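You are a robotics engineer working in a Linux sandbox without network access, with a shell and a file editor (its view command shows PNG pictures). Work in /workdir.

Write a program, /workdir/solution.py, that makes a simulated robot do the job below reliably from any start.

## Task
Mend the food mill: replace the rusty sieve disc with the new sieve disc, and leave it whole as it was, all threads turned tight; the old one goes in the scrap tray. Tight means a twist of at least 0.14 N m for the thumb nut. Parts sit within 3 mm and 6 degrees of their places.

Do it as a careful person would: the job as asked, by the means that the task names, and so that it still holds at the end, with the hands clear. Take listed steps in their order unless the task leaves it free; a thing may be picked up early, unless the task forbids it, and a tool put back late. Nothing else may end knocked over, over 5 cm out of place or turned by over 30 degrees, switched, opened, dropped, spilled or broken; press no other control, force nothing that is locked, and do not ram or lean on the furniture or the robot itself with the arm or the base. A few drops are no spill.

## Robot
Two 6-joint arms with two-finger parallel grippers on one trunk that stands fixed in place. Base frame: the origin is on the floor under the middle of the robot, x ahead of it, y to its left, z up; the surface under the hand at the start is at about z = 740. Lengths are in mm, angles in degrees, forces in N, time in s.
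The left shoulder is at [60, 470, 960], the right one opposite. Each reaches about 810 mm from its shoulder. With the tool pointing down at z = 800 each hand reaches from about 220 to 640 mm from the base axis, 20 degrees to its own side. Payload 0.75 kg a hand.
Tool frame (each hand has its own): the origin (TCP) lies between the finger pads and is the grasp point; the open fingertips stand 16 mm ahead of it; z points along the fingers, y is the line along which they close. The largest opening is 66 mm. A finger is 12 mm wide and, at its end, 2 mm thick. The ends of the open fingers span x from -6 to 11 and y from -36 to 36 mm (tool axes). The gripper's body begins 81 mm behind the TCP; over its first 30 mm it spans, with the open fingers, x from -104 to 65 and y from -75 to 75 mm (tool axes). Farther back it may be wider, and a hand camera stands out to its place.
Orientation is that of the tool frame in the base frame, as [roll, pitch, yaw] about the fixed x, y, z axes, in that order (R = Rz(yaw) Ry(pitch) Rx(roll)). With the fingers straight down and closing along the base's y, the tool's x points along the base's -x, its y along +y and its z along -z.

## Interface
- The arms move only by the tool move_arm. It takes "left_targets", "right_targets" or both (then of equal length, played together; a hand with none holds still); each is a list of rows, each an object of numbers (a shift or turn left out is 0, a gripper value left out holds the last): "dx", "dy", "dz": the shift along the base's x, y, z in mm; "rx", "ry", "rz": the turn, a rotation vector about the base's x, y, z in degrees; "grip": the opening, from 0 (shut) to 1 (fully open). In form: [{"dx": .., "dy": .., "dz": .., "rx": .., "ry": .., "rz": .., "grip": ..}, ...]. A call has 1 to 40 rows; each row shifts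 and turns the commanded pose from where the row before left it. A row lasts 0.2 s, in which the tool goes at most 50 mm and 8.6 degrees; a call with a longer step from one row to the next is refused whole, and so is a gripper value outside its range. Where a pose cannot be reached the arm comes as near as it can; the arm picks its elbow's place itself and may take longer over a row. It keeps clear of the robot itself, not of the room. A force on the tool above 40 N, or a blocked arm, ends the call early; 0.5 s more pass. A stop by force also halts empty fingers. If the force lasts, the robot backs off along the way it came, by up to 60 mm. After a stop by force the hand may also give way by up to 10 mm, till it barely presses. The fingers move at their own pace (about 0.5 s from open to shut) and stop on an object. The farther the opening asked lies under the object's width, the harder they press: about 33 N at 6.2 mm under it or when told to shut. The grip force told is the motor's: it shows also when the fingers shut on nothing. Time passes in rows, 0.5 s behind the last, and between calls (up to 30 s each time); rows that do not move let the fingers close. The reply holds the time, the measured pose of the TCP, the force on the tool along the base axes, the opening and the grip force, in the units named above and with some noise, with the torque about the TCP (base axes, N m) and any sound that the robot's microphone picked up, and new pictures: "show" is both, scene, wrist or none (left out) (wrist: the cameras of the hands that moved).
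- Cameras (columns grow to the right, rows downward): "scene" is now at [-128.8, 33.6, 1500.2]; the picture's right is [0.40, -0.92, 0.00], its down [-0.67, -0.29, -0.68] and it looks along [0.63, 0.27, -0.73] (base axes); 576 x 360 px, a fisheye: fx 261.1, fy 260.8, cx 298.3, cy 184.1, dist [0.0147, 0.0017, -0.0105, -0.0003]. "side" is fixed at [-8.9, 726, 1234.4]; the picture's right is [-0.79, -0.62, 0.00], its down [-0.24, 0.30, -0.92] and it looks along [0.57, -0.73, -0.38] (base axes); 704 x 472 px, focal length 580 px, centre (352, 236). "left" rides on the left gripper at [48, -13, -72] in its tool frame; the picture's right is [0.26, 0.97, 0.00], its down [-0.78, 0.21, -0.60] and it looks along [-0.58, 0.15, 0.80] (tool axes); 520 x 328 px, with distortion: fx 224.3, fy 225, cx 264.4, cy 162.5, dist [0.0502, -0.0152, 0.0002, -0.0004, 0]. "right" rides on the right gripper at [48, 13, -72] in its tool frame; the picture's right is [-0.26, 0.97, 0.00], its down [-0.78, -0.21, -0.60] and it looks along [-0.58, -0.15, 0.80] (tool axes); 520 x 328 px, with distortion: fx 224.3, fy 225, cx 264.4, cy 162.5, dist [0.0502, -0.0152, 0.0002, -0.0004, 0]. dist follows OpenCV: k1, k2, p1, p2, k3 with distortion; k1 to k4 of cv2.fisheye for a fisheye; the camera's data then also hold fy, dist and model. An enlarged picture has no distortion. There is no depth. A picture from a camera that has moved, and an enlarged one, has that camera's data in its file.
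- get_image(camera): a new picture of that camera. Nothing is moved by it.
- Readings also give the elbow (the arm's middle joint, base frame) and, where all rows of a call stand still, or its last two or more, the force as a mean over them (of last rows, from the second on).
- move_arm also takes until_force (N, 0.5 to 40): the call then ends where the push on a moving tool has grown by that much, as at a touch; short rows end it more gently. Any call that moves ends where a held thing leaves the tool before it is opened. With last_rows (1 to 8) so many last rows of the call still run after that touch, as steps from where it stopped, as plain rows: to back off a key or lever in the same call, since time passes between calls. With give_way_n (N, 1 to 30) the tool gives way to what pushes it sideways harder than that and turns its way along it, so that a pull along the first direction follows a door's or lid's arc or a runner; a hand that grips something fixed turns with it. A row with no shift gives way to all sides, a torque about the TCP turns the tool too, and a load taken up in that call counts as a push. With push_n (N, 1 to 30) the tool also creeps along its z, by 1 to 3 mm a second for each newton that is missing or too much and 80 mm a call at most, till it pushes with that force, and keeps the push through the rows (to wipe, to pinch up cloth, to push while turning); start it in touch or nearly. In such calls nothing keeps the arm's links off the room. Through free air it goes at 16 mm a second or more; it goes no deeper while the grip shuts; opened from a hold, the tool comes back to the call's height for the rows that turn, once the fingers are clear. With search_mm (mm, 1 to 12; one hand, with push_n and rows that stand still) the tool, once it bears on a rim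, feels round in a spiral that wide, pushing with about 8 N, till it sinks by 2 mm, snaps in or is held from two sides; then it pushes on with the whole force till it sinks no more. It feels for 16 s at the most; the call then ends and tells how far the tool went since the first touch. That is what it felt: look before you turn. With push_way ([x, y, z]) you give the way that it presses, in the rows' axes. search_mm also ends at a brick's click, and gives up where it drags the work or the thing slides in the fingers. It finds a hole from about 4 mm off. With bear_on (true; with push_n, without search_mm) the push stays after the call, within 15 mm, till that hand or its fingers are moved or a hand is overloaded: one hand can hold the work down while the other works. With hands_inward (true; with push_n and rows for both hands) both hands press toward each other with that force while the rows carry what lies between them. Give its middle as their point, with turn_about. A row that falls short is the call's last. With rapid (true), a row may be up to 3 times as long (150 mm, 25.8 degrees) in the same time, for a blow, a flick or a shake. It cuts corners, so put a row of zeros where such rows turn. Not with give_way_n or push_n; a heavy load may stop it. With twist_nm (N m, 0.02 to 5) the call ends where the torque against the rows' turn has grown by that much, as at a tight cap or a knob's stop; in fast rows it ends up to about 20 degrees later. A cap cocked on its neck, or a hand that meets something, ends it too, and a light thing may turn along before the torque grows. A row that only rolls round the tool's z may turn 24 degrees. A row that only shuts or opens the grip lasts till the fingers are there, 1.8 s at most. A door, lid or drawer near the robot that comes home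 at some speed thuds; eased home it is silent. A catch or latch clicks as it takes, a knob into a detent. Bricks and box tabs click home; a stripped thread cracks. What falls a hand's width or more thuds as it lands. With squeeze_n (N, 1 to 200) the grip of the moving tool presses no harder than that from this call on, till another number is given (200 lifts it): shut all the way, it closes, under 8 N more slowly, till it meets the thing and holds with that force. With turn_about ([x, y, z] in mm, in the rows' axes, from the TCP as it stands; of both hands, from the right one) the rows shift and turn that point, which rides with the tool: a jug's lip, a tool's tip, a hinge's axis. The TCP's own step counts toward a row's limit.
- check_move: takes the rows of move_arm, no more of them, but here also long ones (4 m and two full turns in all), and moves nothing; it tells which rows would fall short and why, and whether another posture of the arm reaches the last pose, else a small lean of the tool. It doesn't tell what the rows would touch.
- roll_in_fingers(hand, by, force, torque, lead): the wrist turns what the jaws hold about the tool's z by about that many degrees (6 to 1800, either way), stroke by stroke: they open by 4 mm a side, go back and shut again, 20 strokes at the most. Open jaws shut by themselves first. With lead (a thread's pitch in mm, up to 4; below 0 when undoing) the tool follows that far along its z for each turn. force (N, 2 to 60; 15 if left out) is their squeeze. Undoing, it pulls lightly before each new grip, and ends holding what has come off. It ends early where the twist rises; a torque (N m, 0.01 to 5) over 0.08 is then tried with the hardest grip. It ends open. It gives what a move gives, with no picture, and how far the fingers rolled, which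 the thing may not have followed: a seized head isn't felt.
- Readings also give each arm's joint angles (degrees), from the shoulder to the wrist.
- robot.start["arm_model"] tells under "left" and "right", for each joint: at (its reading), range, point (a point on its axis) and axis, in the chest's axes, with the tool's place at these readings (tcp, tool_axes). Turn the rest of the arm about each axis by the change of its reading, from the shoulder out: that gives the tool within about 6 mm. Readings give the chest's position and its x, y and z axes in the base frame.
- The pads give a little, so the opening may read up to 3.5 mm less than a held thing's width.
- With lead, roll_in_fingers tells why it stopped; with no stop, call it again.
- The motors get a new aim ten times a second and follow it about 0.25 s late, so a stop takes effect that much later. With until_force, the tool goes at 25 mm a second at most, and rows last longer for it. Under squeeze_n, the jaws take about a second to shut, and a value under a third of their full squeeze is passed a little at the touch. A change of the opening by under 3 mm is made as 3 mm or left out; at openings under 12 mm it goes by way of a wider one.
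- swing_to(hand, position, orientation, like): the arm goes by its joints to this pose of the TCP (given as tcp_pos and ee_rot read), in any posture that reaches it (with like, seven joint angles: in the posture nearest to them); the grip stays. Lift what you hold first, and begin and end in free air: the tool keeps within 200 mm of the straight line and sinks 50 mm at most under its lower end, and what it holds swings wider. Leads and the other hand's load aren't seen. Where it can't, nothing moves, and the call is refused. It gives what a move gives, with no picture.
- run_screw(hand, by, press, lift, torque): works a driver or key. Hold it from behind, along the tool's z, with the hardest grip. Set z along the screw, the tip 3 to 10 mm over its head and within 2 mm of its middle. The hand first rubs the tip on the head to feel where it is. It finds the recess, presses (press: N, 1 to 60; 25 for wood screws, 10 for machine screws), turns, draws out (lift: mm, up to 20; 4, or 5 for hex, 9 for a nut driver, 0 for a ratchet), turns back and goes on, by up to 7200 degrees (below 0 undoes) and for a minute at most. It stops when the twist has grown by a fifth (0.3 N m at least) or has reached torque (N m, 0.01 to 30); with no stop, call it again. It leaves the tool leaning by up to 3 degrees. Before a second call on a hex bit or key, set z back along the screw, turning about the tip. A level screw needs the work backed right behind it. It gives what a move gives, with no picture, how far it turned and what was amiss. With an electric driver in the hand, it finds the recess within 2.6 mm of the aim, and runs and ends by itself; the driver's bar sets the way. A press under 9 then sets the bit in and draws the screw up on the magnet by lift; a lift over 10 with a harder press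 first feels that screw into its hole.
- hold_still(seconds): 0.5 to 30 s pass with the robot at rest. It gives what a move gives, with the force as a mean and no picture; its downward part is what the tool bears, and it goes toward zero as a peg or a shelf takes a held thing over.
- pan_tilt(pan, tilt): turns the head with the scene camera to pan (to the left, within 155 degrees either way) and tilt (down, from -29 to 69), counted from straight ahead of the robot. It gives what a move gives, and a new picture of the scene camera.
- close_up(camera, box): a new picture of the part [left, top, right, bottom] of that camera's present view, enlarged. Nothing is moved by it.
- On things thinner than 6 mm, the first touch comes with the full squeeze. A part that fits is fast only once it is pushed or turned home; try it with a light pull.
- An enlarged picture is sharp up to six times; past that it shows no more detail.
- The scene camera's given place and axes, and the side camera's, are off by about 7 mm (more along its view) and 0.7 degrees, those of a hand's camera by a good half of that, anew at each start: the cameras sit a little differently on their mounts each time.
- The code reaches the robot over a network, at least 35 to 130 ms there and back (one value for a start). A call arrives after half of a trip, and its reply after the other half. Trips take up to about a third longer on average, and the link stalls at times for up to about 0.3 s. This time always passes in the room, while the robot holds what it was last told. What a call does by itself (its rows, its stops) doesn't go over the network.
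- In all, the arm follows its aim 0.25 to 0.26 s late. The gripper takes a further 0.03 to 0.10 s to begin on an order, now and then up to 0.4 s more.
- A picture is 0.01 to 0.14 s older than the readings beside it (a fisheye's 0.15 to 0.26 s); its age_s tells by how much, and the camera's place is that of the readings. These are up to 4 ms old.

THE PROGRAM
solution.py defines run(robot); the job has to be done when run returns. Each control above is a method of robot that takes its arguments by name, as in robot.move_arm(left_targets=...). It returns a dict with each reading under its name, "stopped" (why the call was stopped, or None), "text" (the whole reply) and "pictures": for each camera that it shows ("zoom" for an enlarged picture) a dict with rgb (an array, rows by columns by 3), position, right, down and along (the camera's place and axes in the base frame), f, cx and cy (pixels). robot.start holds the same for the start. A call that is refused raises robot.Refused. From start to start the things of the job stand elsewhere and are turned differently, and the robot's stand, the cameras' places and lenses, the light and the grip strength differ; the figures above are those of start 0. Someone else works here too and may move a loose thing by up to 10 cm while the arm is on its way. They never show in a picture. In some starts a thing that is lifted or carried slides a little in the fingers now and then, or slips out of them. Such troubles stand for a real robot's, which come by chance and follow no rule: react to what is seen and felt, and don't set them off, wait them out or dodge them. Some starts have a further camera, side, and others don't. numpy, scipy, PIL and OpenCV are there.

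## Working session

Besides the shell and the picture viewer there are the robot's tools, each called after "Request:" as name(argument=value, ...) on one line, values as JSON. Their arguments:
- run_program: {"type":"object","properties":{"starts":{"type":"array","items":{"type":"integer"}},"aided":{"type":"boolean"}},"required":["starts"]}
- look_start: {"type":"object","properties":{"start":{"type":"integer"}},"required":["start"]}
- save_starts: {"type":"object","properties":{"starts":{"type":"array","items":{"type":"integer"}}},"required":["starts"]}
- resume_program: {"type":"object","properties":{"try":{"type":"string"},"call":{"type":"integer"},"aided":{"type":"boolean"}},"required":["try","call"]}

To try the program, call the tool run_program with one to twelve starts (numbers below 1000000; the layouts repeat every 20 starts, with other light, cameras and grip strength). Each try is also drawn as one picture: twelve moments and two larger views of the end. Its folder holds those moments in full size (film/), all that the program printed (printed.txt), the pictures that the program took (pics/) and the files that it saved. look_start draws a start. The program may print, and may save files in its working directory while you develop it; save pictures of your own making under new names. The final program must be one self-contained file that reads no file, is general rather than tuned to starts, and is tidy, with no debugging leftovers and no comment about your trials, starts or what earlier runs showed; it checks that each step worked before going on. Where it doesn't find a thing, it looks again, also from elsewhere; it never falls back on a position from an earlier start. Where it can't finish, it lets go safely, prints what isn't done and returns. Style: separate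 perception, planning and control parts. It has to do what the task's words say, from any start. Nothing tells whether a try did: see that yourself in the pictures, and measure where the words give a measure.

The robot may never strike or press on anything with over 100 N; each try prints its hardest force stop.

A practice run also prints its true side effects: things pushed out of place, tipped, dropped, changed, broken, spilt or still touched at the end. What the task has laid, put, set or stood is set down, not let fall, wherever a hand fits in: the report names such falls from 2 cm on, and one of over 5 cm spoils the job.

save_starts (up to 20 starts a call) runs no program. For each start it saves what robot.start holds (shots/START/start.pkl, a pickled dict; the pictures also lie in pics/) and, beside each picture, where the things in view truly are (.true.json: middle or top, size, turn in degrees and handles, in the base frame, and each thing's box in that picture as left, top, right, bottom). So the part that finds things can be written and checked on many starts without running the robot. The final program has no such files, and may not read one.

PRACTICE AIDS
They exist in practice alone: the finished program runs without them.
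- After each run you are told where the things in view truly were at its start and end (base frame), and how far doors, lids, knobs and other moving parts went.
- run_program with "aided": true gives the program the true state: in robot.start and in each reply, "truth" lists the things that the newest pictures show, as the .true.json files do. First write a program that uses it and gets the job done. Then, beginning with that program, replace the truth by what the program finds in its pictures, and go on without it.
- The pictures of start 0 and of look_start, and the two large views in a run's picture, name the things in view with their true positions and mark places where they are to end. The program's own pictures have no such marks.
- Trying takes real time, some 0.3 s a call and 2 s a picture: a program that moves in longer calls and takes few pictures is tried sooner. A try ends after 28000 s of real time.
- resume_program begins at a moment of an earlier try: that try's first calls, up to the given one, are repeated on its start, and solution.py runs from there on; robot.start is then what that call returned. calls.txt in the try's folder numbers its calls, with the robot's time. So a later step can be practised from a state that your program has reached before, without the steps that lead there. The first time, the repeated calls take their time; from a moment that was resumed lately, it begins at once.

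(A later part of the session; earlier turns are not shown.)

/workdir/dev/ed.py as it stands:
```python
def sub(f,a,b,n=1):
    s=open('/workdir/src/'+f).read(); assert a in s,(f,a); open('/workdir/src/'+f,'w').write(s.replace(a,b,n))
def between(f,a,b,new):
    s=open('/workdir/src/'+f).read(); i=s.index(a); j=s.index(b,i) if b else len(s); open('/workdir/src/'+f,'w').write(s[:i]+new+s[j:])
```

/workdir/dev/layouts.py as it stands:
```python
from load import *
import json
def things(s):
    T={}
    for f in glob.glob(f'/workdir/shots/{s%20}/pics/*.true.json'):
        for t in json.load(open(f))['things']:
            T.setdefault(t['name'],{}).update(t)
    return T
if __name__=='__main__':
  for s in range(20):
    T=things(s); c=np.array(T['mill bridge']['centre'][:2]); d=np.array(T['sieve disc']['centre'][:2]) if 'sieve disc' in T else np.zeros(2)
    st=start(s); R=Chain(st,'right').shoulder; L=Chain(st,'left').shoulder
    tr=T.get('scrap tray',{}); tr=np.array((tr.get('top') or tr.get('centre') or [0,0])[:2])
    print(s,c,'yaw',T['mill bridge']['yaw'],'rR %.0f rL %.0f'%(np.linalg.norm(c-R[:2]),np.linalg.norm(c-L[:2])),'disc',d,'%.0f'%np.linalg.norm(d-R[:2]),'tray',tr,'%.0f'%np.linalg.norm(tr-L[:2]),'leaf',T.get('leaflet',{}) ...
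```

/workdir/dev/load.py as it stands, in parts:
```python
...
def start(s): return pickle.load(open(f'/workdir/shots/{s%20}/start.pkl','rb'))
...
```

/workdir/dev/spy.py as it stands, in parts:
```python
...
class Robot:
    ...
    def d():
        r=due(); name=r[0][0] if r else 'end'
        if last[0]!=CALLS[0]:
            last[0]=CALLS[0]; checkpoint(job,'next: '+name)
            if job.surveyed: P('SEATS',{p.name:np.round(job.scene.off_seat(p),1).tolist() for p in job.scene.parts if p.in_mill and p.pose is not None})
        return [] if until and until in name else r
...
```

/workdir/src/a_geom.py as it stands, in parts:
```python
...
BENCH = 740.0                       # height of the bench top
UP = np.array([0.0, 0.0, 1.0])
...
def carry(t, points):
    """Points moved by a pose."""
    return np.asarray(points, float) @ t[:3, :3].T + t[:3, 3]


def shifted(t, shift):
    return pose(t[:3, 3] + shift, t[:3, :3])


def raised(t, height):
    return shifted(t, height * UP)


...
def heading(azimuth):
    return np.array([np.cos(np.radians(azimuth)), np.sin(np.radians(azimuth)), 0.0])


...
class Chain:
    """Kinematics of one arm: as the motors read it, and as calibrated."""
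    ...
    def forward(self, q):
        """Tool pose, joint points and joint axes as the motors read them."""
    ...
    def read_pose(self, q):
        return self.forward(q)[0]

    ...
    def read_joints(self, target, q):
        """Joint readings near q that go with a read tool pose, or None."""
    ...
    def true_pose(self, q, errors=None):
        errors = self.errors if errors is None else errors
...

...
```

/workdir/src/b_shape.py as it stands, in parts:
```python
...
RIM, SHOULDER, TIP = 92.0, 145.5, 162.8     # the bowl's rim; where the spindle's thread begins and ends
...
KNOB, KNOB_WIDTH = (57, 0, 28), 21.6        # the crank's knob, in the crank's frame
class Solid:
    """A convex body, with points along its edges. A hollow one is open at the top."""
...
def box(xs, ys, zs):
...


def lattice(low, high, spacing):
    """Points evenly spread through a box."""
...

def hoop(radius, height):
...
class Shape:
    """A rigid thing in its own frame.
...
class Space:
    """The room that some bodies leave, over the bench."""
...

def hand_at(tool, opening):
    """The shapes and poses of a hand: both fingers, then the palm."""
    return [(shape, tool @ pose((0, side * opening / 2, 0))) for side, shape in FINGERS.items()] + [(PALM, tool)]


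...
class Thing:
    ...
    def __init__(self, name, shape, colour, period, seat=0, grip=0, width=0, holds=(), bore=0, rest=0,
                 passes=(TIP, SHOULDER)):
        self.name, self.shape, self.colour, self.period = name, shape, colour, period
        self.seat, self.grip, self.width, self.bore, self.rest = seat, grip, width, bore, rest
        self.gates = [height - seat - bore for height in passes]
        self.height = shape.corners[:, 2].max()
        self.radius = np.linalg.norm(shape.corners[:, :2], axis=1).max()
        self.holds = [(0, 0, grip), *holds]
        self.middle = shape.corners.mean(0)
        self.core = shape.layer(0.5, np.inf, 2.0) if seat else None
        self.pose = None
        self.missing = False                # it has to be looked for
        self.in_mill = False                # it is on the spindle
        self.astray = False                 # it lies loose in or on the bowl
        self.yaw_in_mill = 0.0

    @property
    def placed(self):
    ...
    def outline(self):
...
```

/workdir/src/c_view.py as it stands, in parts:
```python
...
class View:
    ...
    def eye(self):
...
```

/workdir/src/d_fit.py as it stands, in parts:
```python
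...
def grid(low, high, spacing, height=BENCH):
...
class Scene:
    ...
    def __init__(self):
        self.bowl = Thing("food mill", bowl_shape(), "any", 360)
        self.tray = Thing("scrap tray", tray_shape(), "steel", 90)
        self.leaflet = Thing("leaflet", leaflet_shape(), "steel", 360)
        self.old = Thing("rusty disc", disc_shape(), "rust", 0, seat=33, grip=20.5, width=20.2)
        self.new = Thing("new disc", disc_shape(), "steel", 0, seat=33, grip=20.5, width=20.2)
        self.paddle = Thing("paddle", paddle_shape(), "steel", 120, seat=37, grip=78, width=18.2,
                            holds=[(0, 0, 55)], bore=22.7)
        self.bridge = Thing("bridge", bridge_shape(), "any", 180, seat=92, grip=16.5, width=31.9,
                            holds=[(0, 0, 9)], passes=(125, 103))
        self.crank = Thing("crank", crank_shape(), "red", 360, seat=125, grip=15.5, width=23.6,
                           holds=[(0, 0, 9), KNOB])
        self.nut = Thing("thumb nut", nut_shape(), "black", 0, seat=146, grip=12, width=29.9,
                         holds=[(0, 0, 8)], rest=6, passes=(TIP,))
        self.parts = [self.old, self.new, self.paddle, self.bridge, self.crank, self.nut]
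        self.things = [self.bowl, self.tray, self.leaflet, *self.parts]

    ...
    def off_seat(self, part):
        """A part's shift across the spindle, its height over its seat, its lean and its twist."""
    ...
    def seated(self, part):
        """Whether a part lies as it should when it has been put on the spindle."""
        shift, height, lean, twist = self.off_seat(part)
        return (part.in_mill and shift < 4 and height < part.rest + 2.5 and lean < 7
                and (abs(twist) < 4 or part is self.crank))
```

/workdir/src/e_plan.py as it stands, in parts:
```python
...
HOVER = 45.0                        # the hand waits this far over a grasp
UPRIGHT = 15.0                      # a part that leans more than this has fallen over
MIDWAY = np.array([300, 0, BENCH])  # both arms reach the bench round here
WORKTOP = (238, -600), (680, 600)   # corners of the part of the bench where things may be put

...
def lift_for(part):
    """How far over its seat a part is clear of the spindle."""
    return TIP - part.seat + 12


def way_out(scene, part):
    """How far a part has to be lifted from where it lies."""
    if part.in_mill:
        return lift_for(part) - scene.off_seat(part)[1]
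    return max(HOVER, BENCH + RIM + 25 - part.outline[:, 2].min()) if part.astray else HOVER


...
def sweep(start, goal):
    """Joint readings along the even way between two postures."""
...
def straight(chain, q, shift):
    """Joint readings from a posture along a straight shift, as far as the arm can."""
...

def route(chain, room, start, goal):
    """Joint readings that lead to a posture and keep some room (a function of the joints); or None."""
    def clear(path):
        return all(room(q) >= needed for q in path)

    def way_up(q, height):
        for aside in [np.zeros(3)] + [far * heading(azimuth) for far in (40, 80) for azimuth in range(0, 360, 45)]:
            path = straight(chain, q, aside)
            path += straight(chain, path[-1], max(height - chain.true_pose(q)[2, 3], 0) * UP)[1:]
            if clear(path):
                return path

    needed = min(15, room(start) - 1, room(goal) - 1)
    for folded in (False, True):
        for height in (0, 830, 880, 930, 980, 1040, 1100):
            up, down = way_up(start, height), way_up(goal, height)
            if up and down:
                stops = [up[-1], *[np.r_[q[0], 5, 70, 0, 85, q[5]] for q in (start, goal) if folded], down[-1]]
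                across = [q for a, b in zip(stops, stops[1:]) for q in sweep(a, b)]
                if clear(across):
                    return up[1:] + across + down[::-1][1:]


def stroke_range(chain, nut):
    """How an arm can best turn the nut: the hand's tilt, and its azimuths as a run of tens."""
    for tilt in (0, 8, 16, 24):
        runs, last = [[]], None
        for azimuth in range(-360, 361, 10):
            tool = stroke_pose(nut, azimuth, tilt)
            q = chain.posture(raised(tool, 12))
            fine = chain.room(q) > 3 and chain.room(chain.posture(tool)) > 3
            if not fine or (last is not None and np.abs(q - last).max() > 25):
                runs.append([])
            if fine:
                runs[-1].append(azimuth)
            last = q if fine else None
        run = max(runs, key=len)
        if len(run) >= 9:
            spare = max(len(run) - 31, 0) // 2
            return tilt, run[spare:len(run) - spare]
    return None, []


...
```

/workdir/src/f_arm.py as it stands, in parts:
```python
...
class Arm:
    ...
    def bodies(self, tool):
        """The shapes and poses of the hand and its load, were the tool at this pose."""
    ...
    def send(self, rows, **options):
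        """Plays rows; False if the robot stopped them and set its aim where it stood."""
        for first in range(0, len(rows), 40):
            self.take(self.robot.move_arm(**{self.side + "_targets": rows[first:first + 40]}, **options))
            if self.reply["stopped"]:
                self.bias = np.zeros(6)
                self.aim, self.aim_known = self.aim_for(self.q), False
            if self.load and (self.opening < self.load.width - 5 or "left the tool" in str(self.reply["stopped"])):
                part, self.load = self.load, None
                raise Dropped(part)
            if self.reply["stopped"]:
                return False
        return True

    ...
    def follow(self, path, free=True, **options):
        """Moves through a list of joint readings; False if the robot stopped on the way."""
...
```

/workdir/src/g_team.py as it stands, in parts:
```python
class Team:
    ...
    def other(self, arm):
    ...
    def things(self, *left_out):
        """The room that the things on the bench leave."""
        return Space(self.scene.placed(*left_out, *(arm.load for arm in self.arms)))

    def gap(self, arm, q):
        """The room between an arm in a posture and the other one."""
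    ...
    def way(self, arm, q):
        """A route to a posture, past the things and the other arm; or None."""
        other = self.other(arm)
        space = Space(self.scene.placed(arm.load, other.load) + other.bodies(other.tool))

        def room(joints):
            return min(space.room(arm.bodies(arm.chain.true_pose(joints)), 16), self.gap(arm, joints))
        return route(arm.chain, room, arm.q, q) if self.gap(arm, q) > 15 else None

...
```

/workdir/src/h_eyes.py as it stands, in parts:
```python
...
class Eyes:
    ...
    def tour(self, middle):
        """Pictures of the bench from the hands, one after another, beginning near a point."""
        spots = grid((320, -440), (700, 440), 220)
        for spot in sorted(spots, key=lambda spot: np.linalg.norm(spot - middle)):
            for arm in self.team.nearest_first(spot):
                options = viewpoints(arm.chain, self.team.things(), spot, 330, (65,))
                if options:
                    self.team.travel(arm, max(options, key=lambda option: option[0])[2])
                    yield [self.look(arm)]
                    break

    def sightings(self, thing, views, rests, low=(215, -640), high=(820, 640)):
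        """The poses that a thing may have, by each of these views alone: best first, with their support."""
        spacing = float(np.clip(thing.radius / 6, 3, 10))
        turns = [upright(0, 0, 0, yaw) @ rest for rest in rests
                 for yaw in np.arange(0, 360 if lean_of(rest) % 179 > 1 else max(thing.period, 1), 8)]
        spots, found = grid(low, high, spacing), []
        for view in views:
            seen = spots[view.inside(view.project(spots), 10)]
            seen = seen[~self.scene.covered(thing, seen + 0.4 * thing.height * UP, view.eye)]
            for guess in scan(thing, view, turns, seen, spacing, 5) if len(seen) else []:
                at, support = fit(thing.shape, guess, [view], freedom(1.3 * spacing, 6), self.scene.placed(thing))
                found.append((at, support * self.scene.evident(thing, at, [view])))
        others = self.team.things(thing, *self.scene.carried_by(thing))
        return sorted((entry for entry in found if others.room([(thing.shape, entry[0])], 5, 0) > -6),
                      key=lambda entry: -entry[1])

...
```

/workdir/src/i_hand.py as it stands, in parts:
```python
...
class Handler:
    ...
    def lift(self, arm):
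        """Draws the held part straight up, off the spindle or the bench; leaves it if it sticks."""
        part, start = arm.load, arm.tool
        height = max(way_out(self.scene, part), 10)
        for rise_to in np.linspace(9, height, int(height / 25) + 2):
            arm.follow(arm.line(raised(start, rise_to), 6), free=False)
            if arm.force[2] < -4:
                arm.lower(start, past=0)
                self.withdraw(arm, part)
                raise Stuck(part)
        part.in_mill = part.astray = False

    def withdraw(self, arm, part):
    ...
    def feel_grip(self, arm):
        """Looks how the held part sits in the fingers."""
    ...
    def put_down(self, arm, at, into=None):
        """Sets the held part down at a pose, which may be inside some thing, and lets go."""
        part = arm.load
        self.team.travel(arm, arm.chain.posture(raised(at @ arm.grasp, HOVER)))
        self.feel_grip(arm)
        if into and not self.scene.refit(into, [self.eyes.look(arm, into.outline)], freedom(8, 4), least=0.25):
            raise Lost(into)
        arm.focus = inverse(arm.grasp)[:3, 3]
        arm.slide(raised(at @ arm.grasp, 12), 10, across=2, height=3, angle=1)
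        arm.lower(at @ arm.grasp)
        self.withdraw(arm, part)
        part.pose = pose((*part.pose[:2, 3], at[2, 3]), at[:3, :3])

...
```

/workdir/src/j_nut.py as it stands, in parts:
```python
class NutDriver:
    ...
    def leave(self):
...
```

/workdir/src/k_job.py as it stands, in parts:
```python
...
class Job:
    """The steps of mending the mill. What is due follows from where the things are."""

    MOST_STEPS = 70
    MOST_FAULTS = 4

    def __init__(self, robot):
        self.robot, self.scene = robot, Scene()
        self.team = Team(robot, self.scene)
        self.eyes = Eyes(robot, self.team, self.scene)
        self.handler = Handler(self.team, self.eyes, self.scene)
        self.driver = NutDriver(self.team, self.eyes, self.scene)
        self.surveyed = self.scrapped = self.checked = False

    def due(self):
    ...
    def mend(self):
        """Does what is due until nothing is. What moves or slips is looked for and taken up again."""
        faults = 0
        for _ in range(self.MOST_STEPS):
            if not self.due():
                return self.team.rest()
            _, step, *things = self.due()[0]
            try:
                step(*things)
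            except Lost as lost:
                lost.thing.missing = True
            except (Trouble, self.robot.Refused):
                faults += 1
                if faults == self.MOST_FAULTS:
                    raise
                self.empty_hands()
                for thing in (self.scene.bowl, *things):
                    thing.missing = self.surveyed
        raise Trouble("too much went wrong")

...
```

```bash
cd /workdir; head -50 runs/038_start0/log.txt | cut -c1-300
```

```text
   3  0 26 0 -400 880 11 17 right hand would fall short: row 24, 25, 26, 27, 28 (row 24: the arm would meet the robot's body; short by 10.0 mm and 0.0 degrees; no clear posture reaches the last pose from here)
   4  0 26 0 -400 1000 7 17 right hand would fall short: row 23, 24 (row 23: the arm would meet the robot's body; short by 4.0 mm and 0.0 degrees; no clear posture reaches the last pose from here; it does with the tool turned by [-10.0, 11.0, -5.0] degrees about the base axes)
   5  0 26 0 -250 780 8 17 right hand would fall short: row 17, 18, 19, 20, 21, 22, 23, 24, 25 (row 17: the arm would meet the robot's body; short by 13.0 mm and 0.0 degrees; no clear posture reaches the last pose from here)
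   6  0 26 0 -250 880 11 17 every row is in reach
   7  0 26 0 -250 1000 9 17 every row is in reach
   8  0 26 0 -100 780 10 17 right hand would fall short: row 19, 20, 21, 22, 23, 24, 25, 26, 27 (row 19: the arm would meet the robot's body; short by 12.0 mm and 0.0 degrees; no clear posture reaches the last pose from here)
   9  0 26 0 -100 880 9 17 every row is in reach
  10  0 26 0 -100 1000 8 17 every row is in reach
  11  0 26 0 50 780 9 15 right hand would fall short: row 16, 17, 18, 19, 20, 21, 22, 23, 24 (row 16: the arm would meet the robot's body; short by 14.0 mm and 0.0 degrees; no clear posture reaches the last pose from here)
  12  0 26 0 50 880 12 15 every row is in reach
  13  0 26 0 50 1000 11 11 every row is in reach
  14  0 50 0 -400 1000 11 17 right hand would fall short: row 24, 25, 26, 27, 28 (row 24: the arm would meet the robot's body; short by 9.0 mm and 0.0 degrees; no clear posture reaches the last pose from here)
  15  0 50 0 -250 880 9 17 right hand would fall short: row 25, 26 (row 25: the arm would meet the robot's body; short by 16.0 mm and 0.0 degrees; no clear posture reaches the last pose from here; it does with the tool turned by [-7.0, 11.0, -8.0] degrees about the base axes)
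  16  0 50 0 -250 1000 11 17 right hand would fall short: row 27, 28 (row 27: the arm would meet the robot's body; short by 17.0 mm and 0.0 degrees; no clear posture reaches the last pose from here; it does with the tool turned by [-7.0, 11.0, -8.0] degrees about the base axes)
  17  0 50 0 -100 780 11 17 right hand would fall short: row 19, 20, 21, 22, 23, 24, 25, 26, 27, 28 (row 19: the arm would meet the robot's body; short by 4.0 mm and 0.0 degrees; no clear posture reaches the last pose from here)
  18  0 50 0 -100 880 9 17 every row is in reach
  19  0 50 0 -100 1000 9 17 every row is in reach
  20  0 50 0 50 780 9 15 right hand would fall short: row 15, 16, 17, 18, 19, 20, 21, 22, 23, 24 (row 15: the arm would meet the robot's body; short by 4.0 mm and 0.0 degrees; no clear posture reaches the last pose from here)
  21  0 50 0 50 880 12 17 every row is in reach
  22  0 50 0 50 1000 12 17 every row is in reach
  23  0 70 0 -250 880 12 9 right hand would fall short: row 18, 19, 20, 21 (row 18: the arm would meet the robot's body; short by 11.0 mm and 0.0 degrees; no clear posture reaches the last pose from here; it does with the tool turned by [-7.0, 21.0, -20.0] degrees about the base axes)
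  24  0 70 0 -250 1000 9 15 right hand would fall short: row 21, 22, 23, 24 (row 21: the arm would meet the robot's body; short by 11.0 mm and 0.0 degrees; no clear posture reaches the last pose from here; it does with the tool turned by [-7.0, 21.0, -20.0] degrees about the base axes)
  25  0 70 0 -100 780 11 13 right hand would fall short: row 11, 12, 13, 14, 15, 16, 17, 18, 19, 20, 21, 22, 23, 24 (row 11: the arm would meet the robot's body; short by 22.0 mm and 4.0 degrees; no clear posture reaches the last pose from here)
  26  0 70 0 -100 880 10 17 right hand would fall short: row 27 (row 27: the arm would meet the robot's body; short by 17.0 mm and 0.0 degrees; no clear posture reaches the last pose from here; it does with the tool turned by [-5.0, 0.0, -14.0] degrees about the base axes)
  27  0 70 0 -100 1000 9 17 right hand would fall short: row 26 (row 26: the arm would meet the robot's body; short by 17.0 mm and 0.0 degrees; no clear posture reaches the last pose from here; it does with the tool turned by [-5.0, 0.0, -14.0] degrees about the base axes)
  28  0 70 0 50 880 13 17 every row is in reach
  29  0 70 0 50 1000 11 17 every row is in reach
  30  0 50 180 -400 1000 11 17 right hand would fall short: row 24, 25, 26, 27, 28 (row 24: the arm would meet the robot's body; short by 9.0 mm and 0.0 degrees; no clear posture reaches the last pose from here)
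  31  0 50 180 -250 880 8 17 right hand would fall short: row 24, 25 (row 24: the arm would meet the robot's body; short by 17.0 mm and 0.0 degrees; no clear posture reaches the last pose from here; it does with the tool turned by [-7.0, 11.0, -8.0] degrees about the base axes)
  32  0 50 180 -250 1000 9 17 right hand would fall short: row 25, 26 (row 25: the arm would meet the robot's body; short by 17.0 mm and 0.0 degrees; no clear posture reaches the last pose from here; it does with the tool turned by [-7.0, 11.0, -8.0] degrees about the base axes)
  33  0 50 180 -100 780 11 17 right hand would fall short: row 17, 18, 19, 20, 21, 22, 23, 24, 25, 26, 27, 28 (row 17: the arm would meet the robot's body; short by 21.0 mm and 0.0 degrees; no clear posture reaches the last pose from here)
  34  0 50 180 -100 880 9 17 every row is in reach
  35  0 50 180 -100 1000 9 17 every row is in reach
  36  0 50 180 50 780 9 15 right hand would fall short: row 13, 14, 15, 16, 17, 18, 19, 20, 21, 22, 23, 24 (row 13: the arm would meet the robot's body; short by 21.0 mm and 0.0 degrees; no clear posture reaches the last pose from here)
  37  0 50 180 50 880 12 17 every row is in reach
  38  0 50 180 50 1000 12 17 every row is in reach
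  39  45 50 0 -400 880 11 9 every row is in reach
  40  45 50 0 -400 1000 8 13 every row is in reach
  41  45 50 0 -250 1000 11 17 right hand would fall short: row 27, 28 (row 27: the arm would meet the robot's body; short by 10.0 mm and 0.0 degrees; no clear posture reaches the last pose from here; it does with the tool turned by [-11.0, 11.0, 0.0] degrees about the base axes)
  42  45 50 0 -100 1000 12 17 every row is in reach
  43  45 50 0 50 880 9 13 every row is in reach
  44  45 50 0 50 1000 9 17 every row is in reach
  45  45 50 0 150 780 9 13 right hand would fall short: row 13, 14, 15, 16, 17, 18, 19, 20, 21, 22 (row 13: the arm would meet the robot's body; short by 11.0 mm and 0.0 degrees; no clear posture reaches the last pose from here)
  46  45 50 0 150 880 13 17 every row is in reach
  47  45 50 0 150 1000 11 15 every row is in reach
  48  -45 50 0 -400 780 11 6 every row is in reach
  49  -45 50 0 -400 880 9 17 right hand would fall short: row 20, 21, 22, 23, 24, 25, 26 (row 20: the arm would meet the robot's body; short by 6.0 mm and 0.0 degrees; no clear posture reaches the last pose from here)
  50  -45 50 0 -400 1000 8 17 right hand would fall short: row 24, 25 (row 24: the arm would meet the robot's body; short by 6.0 mm and 0.0 degrees; no clear posture reaches the last pose from here; it does with the tool turned by [-7.0, 7.0, -11.0] degrees about the base axes)
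  51  -45 50 0 -250 780 11 17 right hand would fall short: row 19, 20, 21, 22, 23, 24, 25, 26, 27, 28 (row 19: the arm would meet the robot's body; short by 12.0 mm and 0.0 degrees; no clear posture reaches the last pose from here)
  52  -45 50 0 -250 880 9 17 every row is in reach
```

```bash
cd /workdir; cat dev/load.py | head -20; cat > dev/t_body.py <<'EOF'
from load import *
import re
st=pickle.load(open('/workdir/shots/0/start.pkl','rb')); ch=Chain(st,'right')
for o in pickle.load(open('/workdir/runs/038_start0/probe.pkl','rb')):
    m=re.search(r"row (\d+): the arm would meet the robot's body; short by ([\d.]+) mm and ([\d.]+)",o['text'])
    if not m: continue
    k=int(m[1])-1; q=o['path'][k]; t=shifted(ch.read_pose(q),np.array([float(m[2]),0,0]))
    if k<o['n']: print('on the way',end=' ')
    q=ch.read_joints(t,q); _,pts,_=ch.forward(q)
    print(o['az'],o['tilt'],o['roll'],'tcp',t[:3,3].round(),'wrist',carry(t,(0,0,-200)).round(),'cam',carry(t,(55,0,-80)).round(),'back',carry(t,(-110,0,-115)).round(),'elbow',pts[2].round())
EOF
cd dev; python t_body.py
```

```text
import pickle,glob,time
for f in sorted(glob.glob('/workdir/src/*.py')): exec(open(f).read())
from PIL import Image
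np.set_printoptions(precision=2,suppress=True,linewidth=200)
def mkview(d):
    if 'png' in d: d=dict(d,rgb=cv2.imdecode(d['png'],1))
    v=View.__new__(View); v.__dict__.update(d); v.hands=hand_at(d['hand'],d['opening'])[:2] if d.get('hand') is not None else [((FINGERS[-1],FINGERS[1],PALM)[i%3 if i<2 else (i-2)%3],t) for i,t in enumerate(d.get('hand_poses',[]))]; v.tensor=None; return v
def start(s): return pickle.load(open(f'/workdir/shots/{s%20}/start.pkl','rb'))
def sheet(ims,cols,name='/tmp/m.png'):
    h=max(i.shape[0] for i in ims); w=max(i.shape[1] for i in ims)
    ims=[cv2.copyMakeBorder(i,0,h-i.shape[0],0,w-i.shape[1],0) for i in ims]
    while len(ims)%cols: ims.append(ims[0]*0)
    Image.fromarray(np.vstack([np.hstack(ims[i:i+cols]) for i in range(0,len(ims),cols)])).save(name)
def views(run): return [mkview(d) for d in pickle.load(open(f'/workdir/runs/{run}/views.pkl','rb'))]
def onplane(v,px,z):
    r=v.pose[:3,:3]@np.r_[(np.array(px)-v.centre)/v.focal,1]; return v.eye+r*(z-v.eye[2])/r[2]
def rectify(v,frame,us,vs_,k=3,grid=10,gain=1.0):
    """frame: pose; picture of its x-y plane"""
    U,V=np.meshgrid(np.arange(us[0],us[1],1/k),np.arange(vs_[0],vs_[1],1/k))
    im=sample(v.rgb,v.project(carry(frame,np.stack([U,V,0*U],-1))))
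0 26 0 tcp [ 190. -400.  880.] wrist [ 102. -400. 1060.] cam [ 105. -400.  928.] back [ 238. -400. 1032.] elbow [ -32. -623. 1208.]
0 26 0 tcp [ 124. -400. 1000.] wrist [  36. -400. 1180.] cam [  39. -400. 1048.] back [ 172. -400. 1152.] elbow [ 133. -684. 1166.]
0 26 0 tcp [ 273. -250.  780.] wrist [ 185. -250.  960.] cam [ 188. -250.  828.] back [ 321. -250.  932.] elbow [ 127. -353. 1235.]
0 26 0 tcp [ 272. -100.  780.] wrist [ 184. -100.  960.] cam [ 187. -100.  828.] back [ 320. -100.  932.] elbow [ 124. -280. 1191.]
0 26 0 tcp [274.  50. 780.] wrist [186.  50. 960.] cam [189.  50. 828.] back [322.  50. 932.] elbow [ 124. -207. 1102.]
0 50 0 tcp [ 189. -400. 1000.] wrist [  36. -400. 1129.] cam [  92. -400. 1009.] back [ 172. -400. 1158.] elbow [ 133. -681. 1169.]
0 50 0 tcp [ 136. -250.  880.] wrist [ -17. -250. 1009.] cam [  39. -250.  889.] back [ 119. -250. 1038.] elbow [  38. -407. 1258.]
0 50 0 tcp [ 137. -250. 1000.] wrist [ -16. -250. 1129.] cam [  40. -250. 1009.] back [ 120. -250. 1158.] elbow [  72. -503. 1264.]
0 50 0 tcp [ 284. -100.  780.] wrist [ 131. -100.  909.] cam [ 187. -100.  789.] back [ 267. -100.  938.] elbow [ 102. -249. 1167.]
0 50 0 tcp [284.  50. 780.] wrist [131.  50. 909.] cam [187.  50. 789.] back [267.  50. 938.] elbow [  98. -192. 1082.]
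0 70 0 tcp [ 171. -250.  880.] wrist [ -17. -250.  948.] cam [  77. -250.  856.] back [ 101. -250. 1023.] elbow [  15. -340. 1233.]
0 70 0 tcp [ 171. -250. 1000.] wrist [ -17. -250. 1068.] cam [  77. -250.  976.] back [ 101. -250. 1143.] elbow [  58. -463. 1266.]
on the way 0 70 0 tcp [ 382. -100.  780.] wrist [ 194. -100.  848.] cam [ 288. -100.  756.] back [ 312. -100.  923.] elbow [ 149. -224. 1118.]
0 70 0 tcp [ 117. -100.  880.] wrist [ -71. -100.  948.] cam [  23. -100.  856.] back [  47. -100. 1023.] elbow [  -9. -274. 1185.]
0 70 0 tcp [ 117. -100. 1000.] wrist [ -71. -100. 1068.] cam [  23. -100.  976.] back [  47. -100. 1143.] elbow [  13. -337. 1231.]
0 50 180 tcp [ 189. -400. 1000.] wrist [  36. -400. 1129.] cam [ 163. -400. 1094.] back [  30. -400.  990.] elbow [ 133. -681. 1169.]
0 50 180 tcp [ 137. -250.  880.] wrist [ -16. -250. 1009.] cam [ 111. -250.  974.] back [ -22. -250.  870.] elbow [  38. -407. 1258.]
0 50 180 tcp [ 137. -250. 1000.] wrist [ -16. -250. 1129.] cam [ 111. -250. 1094.] back [ -22. -250.  990.] elbow [  72. -503. 1264.]
0 50 180 tcp [ 341. -100.  780.] wrist [ 188. -100.  909.] cam [ 315. -100.  874.] back [ 182. -100.  770.] elbow [ 135. -252. 1161.]
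0 50 180 tcp [341.  50. 780.] wrist [188.  50. 909.] cam [315.  50. 874.] back [182.  50. 770.] elbow [ 128. -194. 1072.]
45 50 0 tcp [ 130. -250. 1000.] wrist [  22. -358. 1129.] cam [  62. -318. 1009.] back [ 118. -262. 1158.] elbow [ 115. -630. 1215.]
45 50 0 tcp [291. 150. 780.] wrist [183.  42. 909.] cam [223.  82. 789.] back [279. 138. 938.] elbow [ 126. -197. 1081.]
-45 50 0 tcp [ 226. -400.  880.] wrist [ 118. -292. 1009.] cam [ 158. -332.  889.] back [ 214. -388. 1038.] elbow [  70. -441. 1264.]
-45 50 0 tcp [ 126. -400. 1000.] wrist [  18. -292. 1129.] cam [  58. -332. 1009.] back [ 114. -388. 1158.] elbow [  81. -558. 1252.]
-45 50 0 tcp [ 292. -250.  780.] wrist [ 184. -142.  909.] cam [ 224. -182.  789.] back [ 280. -238.  938.] elbow [ 136. -268. 1176.]
-45 50 0 tcp [ 291. -100.  780.] wrist [183.   8. 909.] cam [223. -32. 789.] back [279. -88. 938.] elbow [ 127. -210. 1107.]
180 26 0 tcp [ 186. -250.  780.] wrist [ 274. -250.  960.] cam [ 271. -250.  828.] back [ 138. -250.  932.] elbow [ 171. -356. 1221.]
180 26 0 tcp [ 187. -100.  780.] wrist [ 275. -100.  960.] cam [ 272. -100.  828.] back [ 139. -100.  932.] elbow [ 170. -281. 1174.]
0 0 0 tcp [ 208. -400.  780.] wrist [ 208. -400.  980.] cam [ 153. -400.  860.] back [ 318. -400.  895.] elbow [ 112. -445. 1260.]
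0 0 0 tcp [ 178. -400.  880.] wrist [ 178. -400. 1080.] cam [ 123. -400.  960.] back [ 288. -400.  995.] elbow [ -38. -528. 1244.]
0 0 0 tcp [ 206. -250.  780.] wrist [ 206. -250.  980.] cam [ 151. -250.  860.] back [ 316. -250.  895.] elbow [ 126. -371. 1242.]
0 0 0 tcp [ 207. -100.  780.] wrist [ 207. -100.  980.] cam [ 152. -100.  860.] back [ 317. -100.  895.] elbow [ 131. -291. 1198.]
0 0 0 tcp [206.  50. 780.] wrist [206.  50. 980.] cam [151.  50. 860.] back [316.  50. 895.] elbow [ 133. -212. 1107.]
90 50 0 tcp [ 221. -400.  880.] wrist [ 221. -553. 1009.] cam [ 221. -497.  889.] back [ 221. -417. 1038.] elbow [  83. -482. 1265.]
90 50 0 tcp [ 160. -400. 1000.] wrist [ 160. -553. 1129.] cam [ 160. -497. 1009.] back [ 160. -417. 1158.] elbow [ -59. -371. 1224.]
90 50 0 tcp [254. 150. 780.] wrist [254.  -3. 909.] cam [254.  53. 789.] back [254. 133. 938.] elbow [ 165. -218. 1098.]
```

View /workdir/runs/038_start0/film.png

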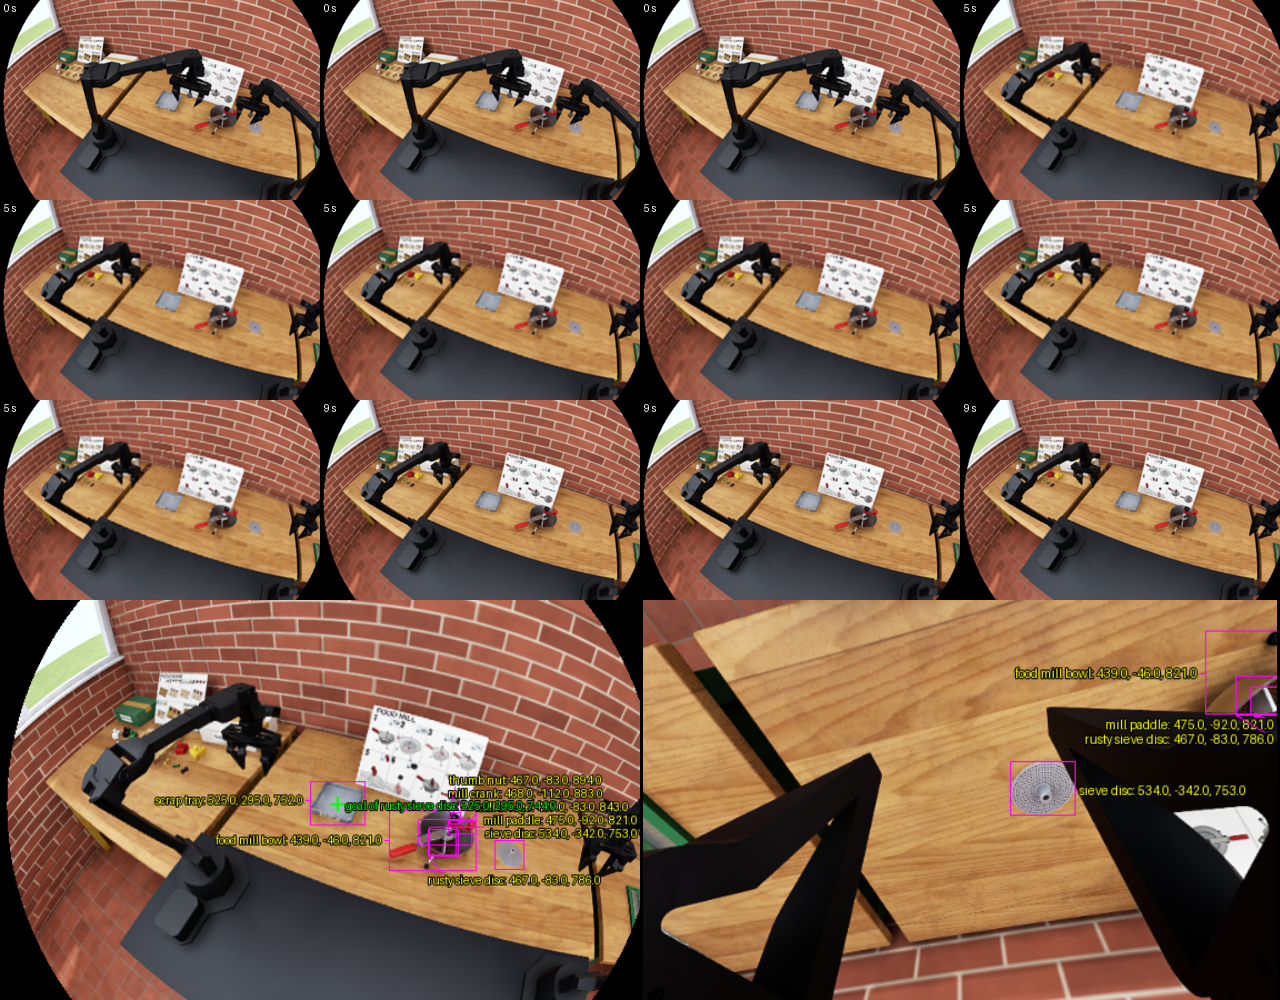

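```bash
cd /workdir/dev; cat ed.py; cp -r ../src /workdir/src_bak_038; cat > e1.py <<'EOF'
from ed import *
# robot body
sub('b_shape','''def hand_at(tool, opening):''','''# The robot's deck, and the columns of its arms.
BODY = Shape(Solid(box((0, 165), (-620, 620), (BENCH, 840)), 10),
             lining=[lattice((0, -620, 840), (165, 620, 840), 25),
                     *[hoop(80, height)[::4] + (60, y, 0) for y in (-470, 470) for height in range(860, 1000, 20)]])


def hand_at(tool, opening):''')
sub('g_team','''        """The room that the things on the bench leave."""
        return Space(self.scene.placed(*left_out, *(arm.load for arm in self.arms)))''','''        """The room that the robot's body and the things on the bench leave."""
        return Space([(BODY, np.eye(4))] + self.scene.placed(*left_out, *(arm.load for arm in self.arms)))''')
sub('g_team','''        space = Space(self.scene.placed(arm.load, other.load) + other.bodies(other.tool))

        def room(joints):
            return min(space.room(arm.bodies(arm.chain.true_pose(joints)), 16), self.gap(arm, joints))
        return route(arm.chain, room, arm.q, q) if self.gap(arm, q) > 15 else None''','''        space = Space([(BODY, np.eye(4))] + self.scene.placed(arm.load, other.load) + other.bodies(other.tool))
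        margin = LEEWAY if arm.load else 15.0

        def room(joints):
            return min(space.room(arm.bodies(arm.chain.true_pose(joints)), margin + 1), self.gap(arm, joints))
        return route(arm.chain, room, arm.q, q, margin) if self.gap(arm, q) > 15 else None''')
between('e_plan','def route(chain, room, start, goal):','def stroke_range','''def route(chain, room, start, goal, margin):
    """Joint readings that lead to a posture and keep some room (a function of the joints); or None.

    Less than the margin will do on the way out of a tight place, and between two of them.
    """
    def clear(path, *ends):
        needed = min(margin, *[room(q) - 1 for q in ends])
        return all(room(q) >= needed for q in path)

    def way_up(q, height):
        for aside in [np.zeros(3)] + [far * heading(azimuth) for far in (40, 80) for azimuth in range(0, 360, 45)]:
            path = straight(chain, q, aside)
            path += straight(chain, path[-1], max(height - chain.true_pose(q)[2, 3], 0) * UP)[1:]
            if clear(path, q):
                return path

    for least, folded in ((0.7 * margin, False), (0.7 * margin, True), (-np.inf, False), (-np.inf, True)):
        for height in (0, 830, 880, 930, 980, 1040, 1100):
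            up, down = way_up(start, height), way_up(goal, height)
            if up and down and min(room(up[-1]), room(down[-1])) > least:
                stops = [up[-1], *[np.r_[q[0], 5, 70, 0, 85, q[5]] for q in (start, goal) if folded], down[-1]]
                across = [q for a, b in zip(stops, stops[1:]) for q in sweep(a, b)]
                if clear(across, up[-1], down[-1]):
                    return up[1:] + across + down[::-1][1:]


''')
sub('e_plan','''UPRIGHT = 15.0 ''','''LEEWAY = 25.0                       # room round a carried part, which may slide in the fingers
UPRIGHT = 15.0 ''')
sub('e_plan','(680, 600)','(680, 490)')
sub('e_plan','return TIP - part.seat + 12','return TIP - part.seat + LEEWAY')
sub('e_plan','''    return max(HOVER, BENCH + RIM + 25 - part.outline[:, 2].min()) if part.astray else HOVER''','''    if part.astray:
        return max(HOVER, BENCH + RIM + LEEWAY - part.outline[:, 2].min())
    space = Space(scene.placed(part))
    needed = min(space.room([part.placed], 5, 0) - 1, 4)
    return next((height - 5 for height in np.arange(10, HOVER + 1, 5)
                 if space.room([(part.shape, raised(part.pose, height))], 5, 0) < needed), HOVER)''')
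sub('f_arm','''            if self.reply["stopped"]:
                self.bias = np.zeros(6)''','''            stopped = self.reply["stopped"] or "hand out of reach" in self.reply["text"]
            if stopped:
                self.bias = np.zeros(6)''')
sub('f_arm','''"left the tool" in str(self.reply["stopped"])):''','''"left the tool" in str(stopped)):''')
sub('f_arm','''            if self.reply["stopped"]:
                return False''','''            if stopped:
                return False''')
sub('d_fit','seat=33, grip=20.5, width=20.2)\n        self.new','seat=33, grip=15, width=20.2)\n        self.new')
sub('d_fit','seat=33, grip=20.5, width=20.2)\n        self.paddle','seat=33, grip=15, width=20.2)\n        self.paddle')
sub('d_fit','''grip=78, width=18.2,
                            holds=[(0, 0, 55)]''','''grip=66, width=18.2,
                            holds=[(0, 0, 78), (0, 0, 52)]''')
sub('d_fit','''grip=16.5, width=31.9,
                            holds=[(0, 0, 9)]''','''grip=12.5, width=31.9,
                            holds=[(0, 0, 16.5), (0, 0, 8)]''')
sub('d_fit','''grip=15.5, width=23.6,
                           holds=[(0, 0, 9), KNOB]''','''grip=12.5, width=23.6,
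                           holds=[(0, 0, 8), KNOB]''')
sub('d_fit','grip=12, width=29.9','grip=11.5, width=29.9')
sub('d_fit','''        shift, height, lean, twist = self.off_seat(part)
        return (part.in_mill and shift < 4 and height < part.rest + 2.5 and lean < 7
                and (abs(twist) < 4 or part is self.crank))''','''        if not part.in_mill:
            return False
        shift, height, lean, twist = self.off_seat(part)
        return shift < 4 and height < part.rest + 2.5 and lean < 7 and (abs(twist) < 4 or part is self.crank)''')
sub('h_eyes','low=(215, -640), high=(820, 640)','low=(215, -700), high=(820, 510)')
sub('h_eyes','grid((320, -440), (700, 440), 220)','grid((320, -520), (700, 360), 220)')
sub('i_hand','''        height = max(way_out(self.scene, part), 10)
        for rise_to in np.linspace(9, height, int(height / 25) + 2):''','''        height = max(way_out(self.scene, part), 5)
        for rise_to in np.linspace(min(9, height / 2), height, int(height / 25) + 2):''')
sub('i_hand','''        part.in_mill = part.astray = False
''','''        self.feel_grip(arm)
        if part.in_mill and way_out(self.scene, part) > 5:
            arm.follow(straight(arm.chain, arm.q, way_out(self.scene, part) * UP))
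        part.in_mill = part.astray = False
''')
sub('spy.py' if 0 else 'k_job','''            except Lost as lost:
                lost.thing.missing = True
''','''            except Lost as lost:
                lost.thing.missing = True
                lost.thing.mishaps += 3 if isinstance(lost, Stuck) else 1
                if lost.thing.mishaps > self.MOST_MISHAPS:
                    raise
''')
sub('k_job','''    MOST_FAULTS = 4
''','''    MOST_FAULTS = 4
    MOST_MISHAPS = 10
''')
sub('b_shape','''        self.yaw_in_mill = 0.0
''','''        self.yaw_in_mill = 0.0
        self.mishaps = 0
''')
EOF
python e1.py; cat t_plan.py; cat t_route.py
```

```text
def sub(f,a,b,n=1):
    s=open('/workdir/src/'+f).read(); assert a in s,(f,a); open('/workdir/src/'+f,'w').write(s.replace(a,b,n))
def between(f,a,b,new):
    s=open('/workdir/src/'+f).read(); i=s.index(a); j=s.index(b,i) if b else len(s); open('/workdir/src/'+f,'w').write(s[:i]+new+s[j:])
from layouts import *
import sys
def scene_of(s):
    T=things(s); sc=Scene(); b=T['mill bridge']
    sc.bowl.pose=upright(*b['centre'][:2],740,b['yaw']); sc.crank.yaw_in_mill=-40
    for p in sc.parts:
        if p is not sc.new: p.in_mill=True; p.pose=sc.seat(p)
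    sc.new.pose=upright(*T['sieve disc']['centre'][:2],740); sc.tray.pose=upright(*T['scrap tray']['top'][:2],740,T['scrap tray']['yaw'])
    l=T.get('leaflet',dict(centre=[734,-20],yaw=-90)); sc.leaflet.pose=upright(*l['centre'][:2],740,l['yaw'])
    st=start(s); return sc,Chain(st,'right'),Chain(st,'left')
if __name__=='__main__':
  sc=Scene()
  for p in sc.parts: print(p.name,[(round(lean_of(r)),round(r[2,3],1)) for r in rests_of(p)])
  for s in eval(sys.argv[1]):
    sc,R,L=scene_of(s); t=time.time(); c=sc.bowl.pose[:3,3]
    print(s,c[:2],'strokes',[(a,len(b)) for a,b in (stroke_range(ch,raised(sc.nut.pose,6)) for ch in(R,L))],'%.1fs'%(time.time()-t),end=' ')
    vp=viewpoints(L,Space(sc.placed()),c+140*UP,310,(20,28)); print('watch',len(vp),max(v[0] for v in vp).round(1))
    for p in (sc.nut,sc.crank,sc.bridge,sc.paddle,sc.old):
        t=time.time(); sp=Space(sc.placed(p)); o=grasps_for(R,sp,p,p.pose,lift_for(p))
        if not o: print('   NO GRASP',p.name); p.pose=None; continue
        v,g=o[0]; az=azimuth_of((p.pose@g)[:3,2]); t1=time.time()
        if p is sc.old: at=next((a for a in places_for(R,sc,sp,p,g,np.array([330,0,0])) if np.linalg.norm((a[:3,3]-L.shoulder)[:2])<640 and grasps_for(L,sp,p,a,HOVER)),None)
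        else: at=next(places_for(R,sc,sp,p,g,c+[0,-200,0]),None)
        print('   %s n%d worth %.0f az %.0f ->'%(p.name[:6],len(o),v,az),None if at is None else at[:2,3],'%.1f %.1f'%(t1-t,time.time()-t1),end=';'); p.pose=at; p.in_mill=False
    sp=Space(sc.placed(sc.new,sc.old)); o=grasps_for(R,sp,sc.new,sc.new.pose,HOVER); print(' new',len(o),o and '%.0f'%o[0][0],'tray',[('%.0f'%x[0]) for x in grasps_for(L,sp,sc.old,raised(sc.tray.pose,4),HOVER)[:1]])
from load import *
st=pickle.load(open('/workdir/runs/021_start15/states.pkl','rb'))[331]
s0=start(15); sc=Scene(); by={t.name:t for t in sc.things}
for n,d in st['things'].items(): by[n].__dict__.update(d)
sc.tray.pose=upright(464.3,203.8,740,1)
R,L=Chain(s0,'right'),Chain(s0,'left'); R.__dict__.update(st['arms'][0]['chain']); L.__dict__.update(st['arms'][1]['chain'])
g=grasp_of(sc.old,70+180-180,TILT); at=upright(328.9,80.9,739,-0.9)
for az in range(0,360,10):
    g=grasp_of(sc.old,az,TILT)
    if abs(yaw_of(g)-70)<1: break
q0=L.posture(raised(at@g,45)); goal=upright(464.3,203.8,744,131); q1=L.posture(raised(goal@g,45)); print(q0,q1)
sp=Space(sc.placed(sc.old)); bodies=lambda t: hand_at(t,19)+[(sc.old.shape,t@inverse(g))]
room=lambda q: sp.room(bodies(L.true_pose(q)),16)
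print(room(q0),room(q1))
for h in (0,830,880,930,980,1040,1100):
    up,down=rise(L,q0,h),rise(L,q1,h)[::-1]
    print(h,np.array([room(q) for q in up]).round(0),np.array([room(q) for q in sweep(up[-1],down[0])]).round(0),np.array([room(q) for q in down]).round(0))
print(sc.bowl.pose[:3,3],yaw_of(sc.bowl.pose))Traceback (most recent call last):
  File "/workdir/dev/e1.py", line 3, in <module>
    sub('b_shape','''def hand_at(tool, opening):''','''# The robot's deck, and the columns of its arms.
    ~~~^^^^^^^^^^^^^^^^^^^^^^^^^^^^^^^^^^^^^^^^^^^^^^^^^^^^^^^^^^^^^^^^^^^^^^^^^^^^^^^^^^^^^^^^^^^^^^^^
    BODY = Shape(Solid(box((0, 165), (-620, 620), (BENCH, 840)), 10),
    ^^^^^^^^^^^^^^^^^^^^^^^^^^^^^^^^^^^^^^^^^^^^^^^^^^^^^^^^^^^^^^^^^
    ...<3 lines>...
    
    
    def hand_at(tool, opening):''')
    ^^^^^^^^^^^^^^^^^^^^^^^^^^^^^^^
  File "/workdir/dev/ed.py", line 2, in sub
    s=open('/workdir/src/'+f).read(); assert a in s,(f,a); open('/workdir/src/'+f,'w').write(s.replace(a,b,n))
      ~~~~^^^^^^^^^^^^^^^^^^^
FileNotFoundError: [Errno 2] No such file or directory: '/workdir/src/b_shape'
```

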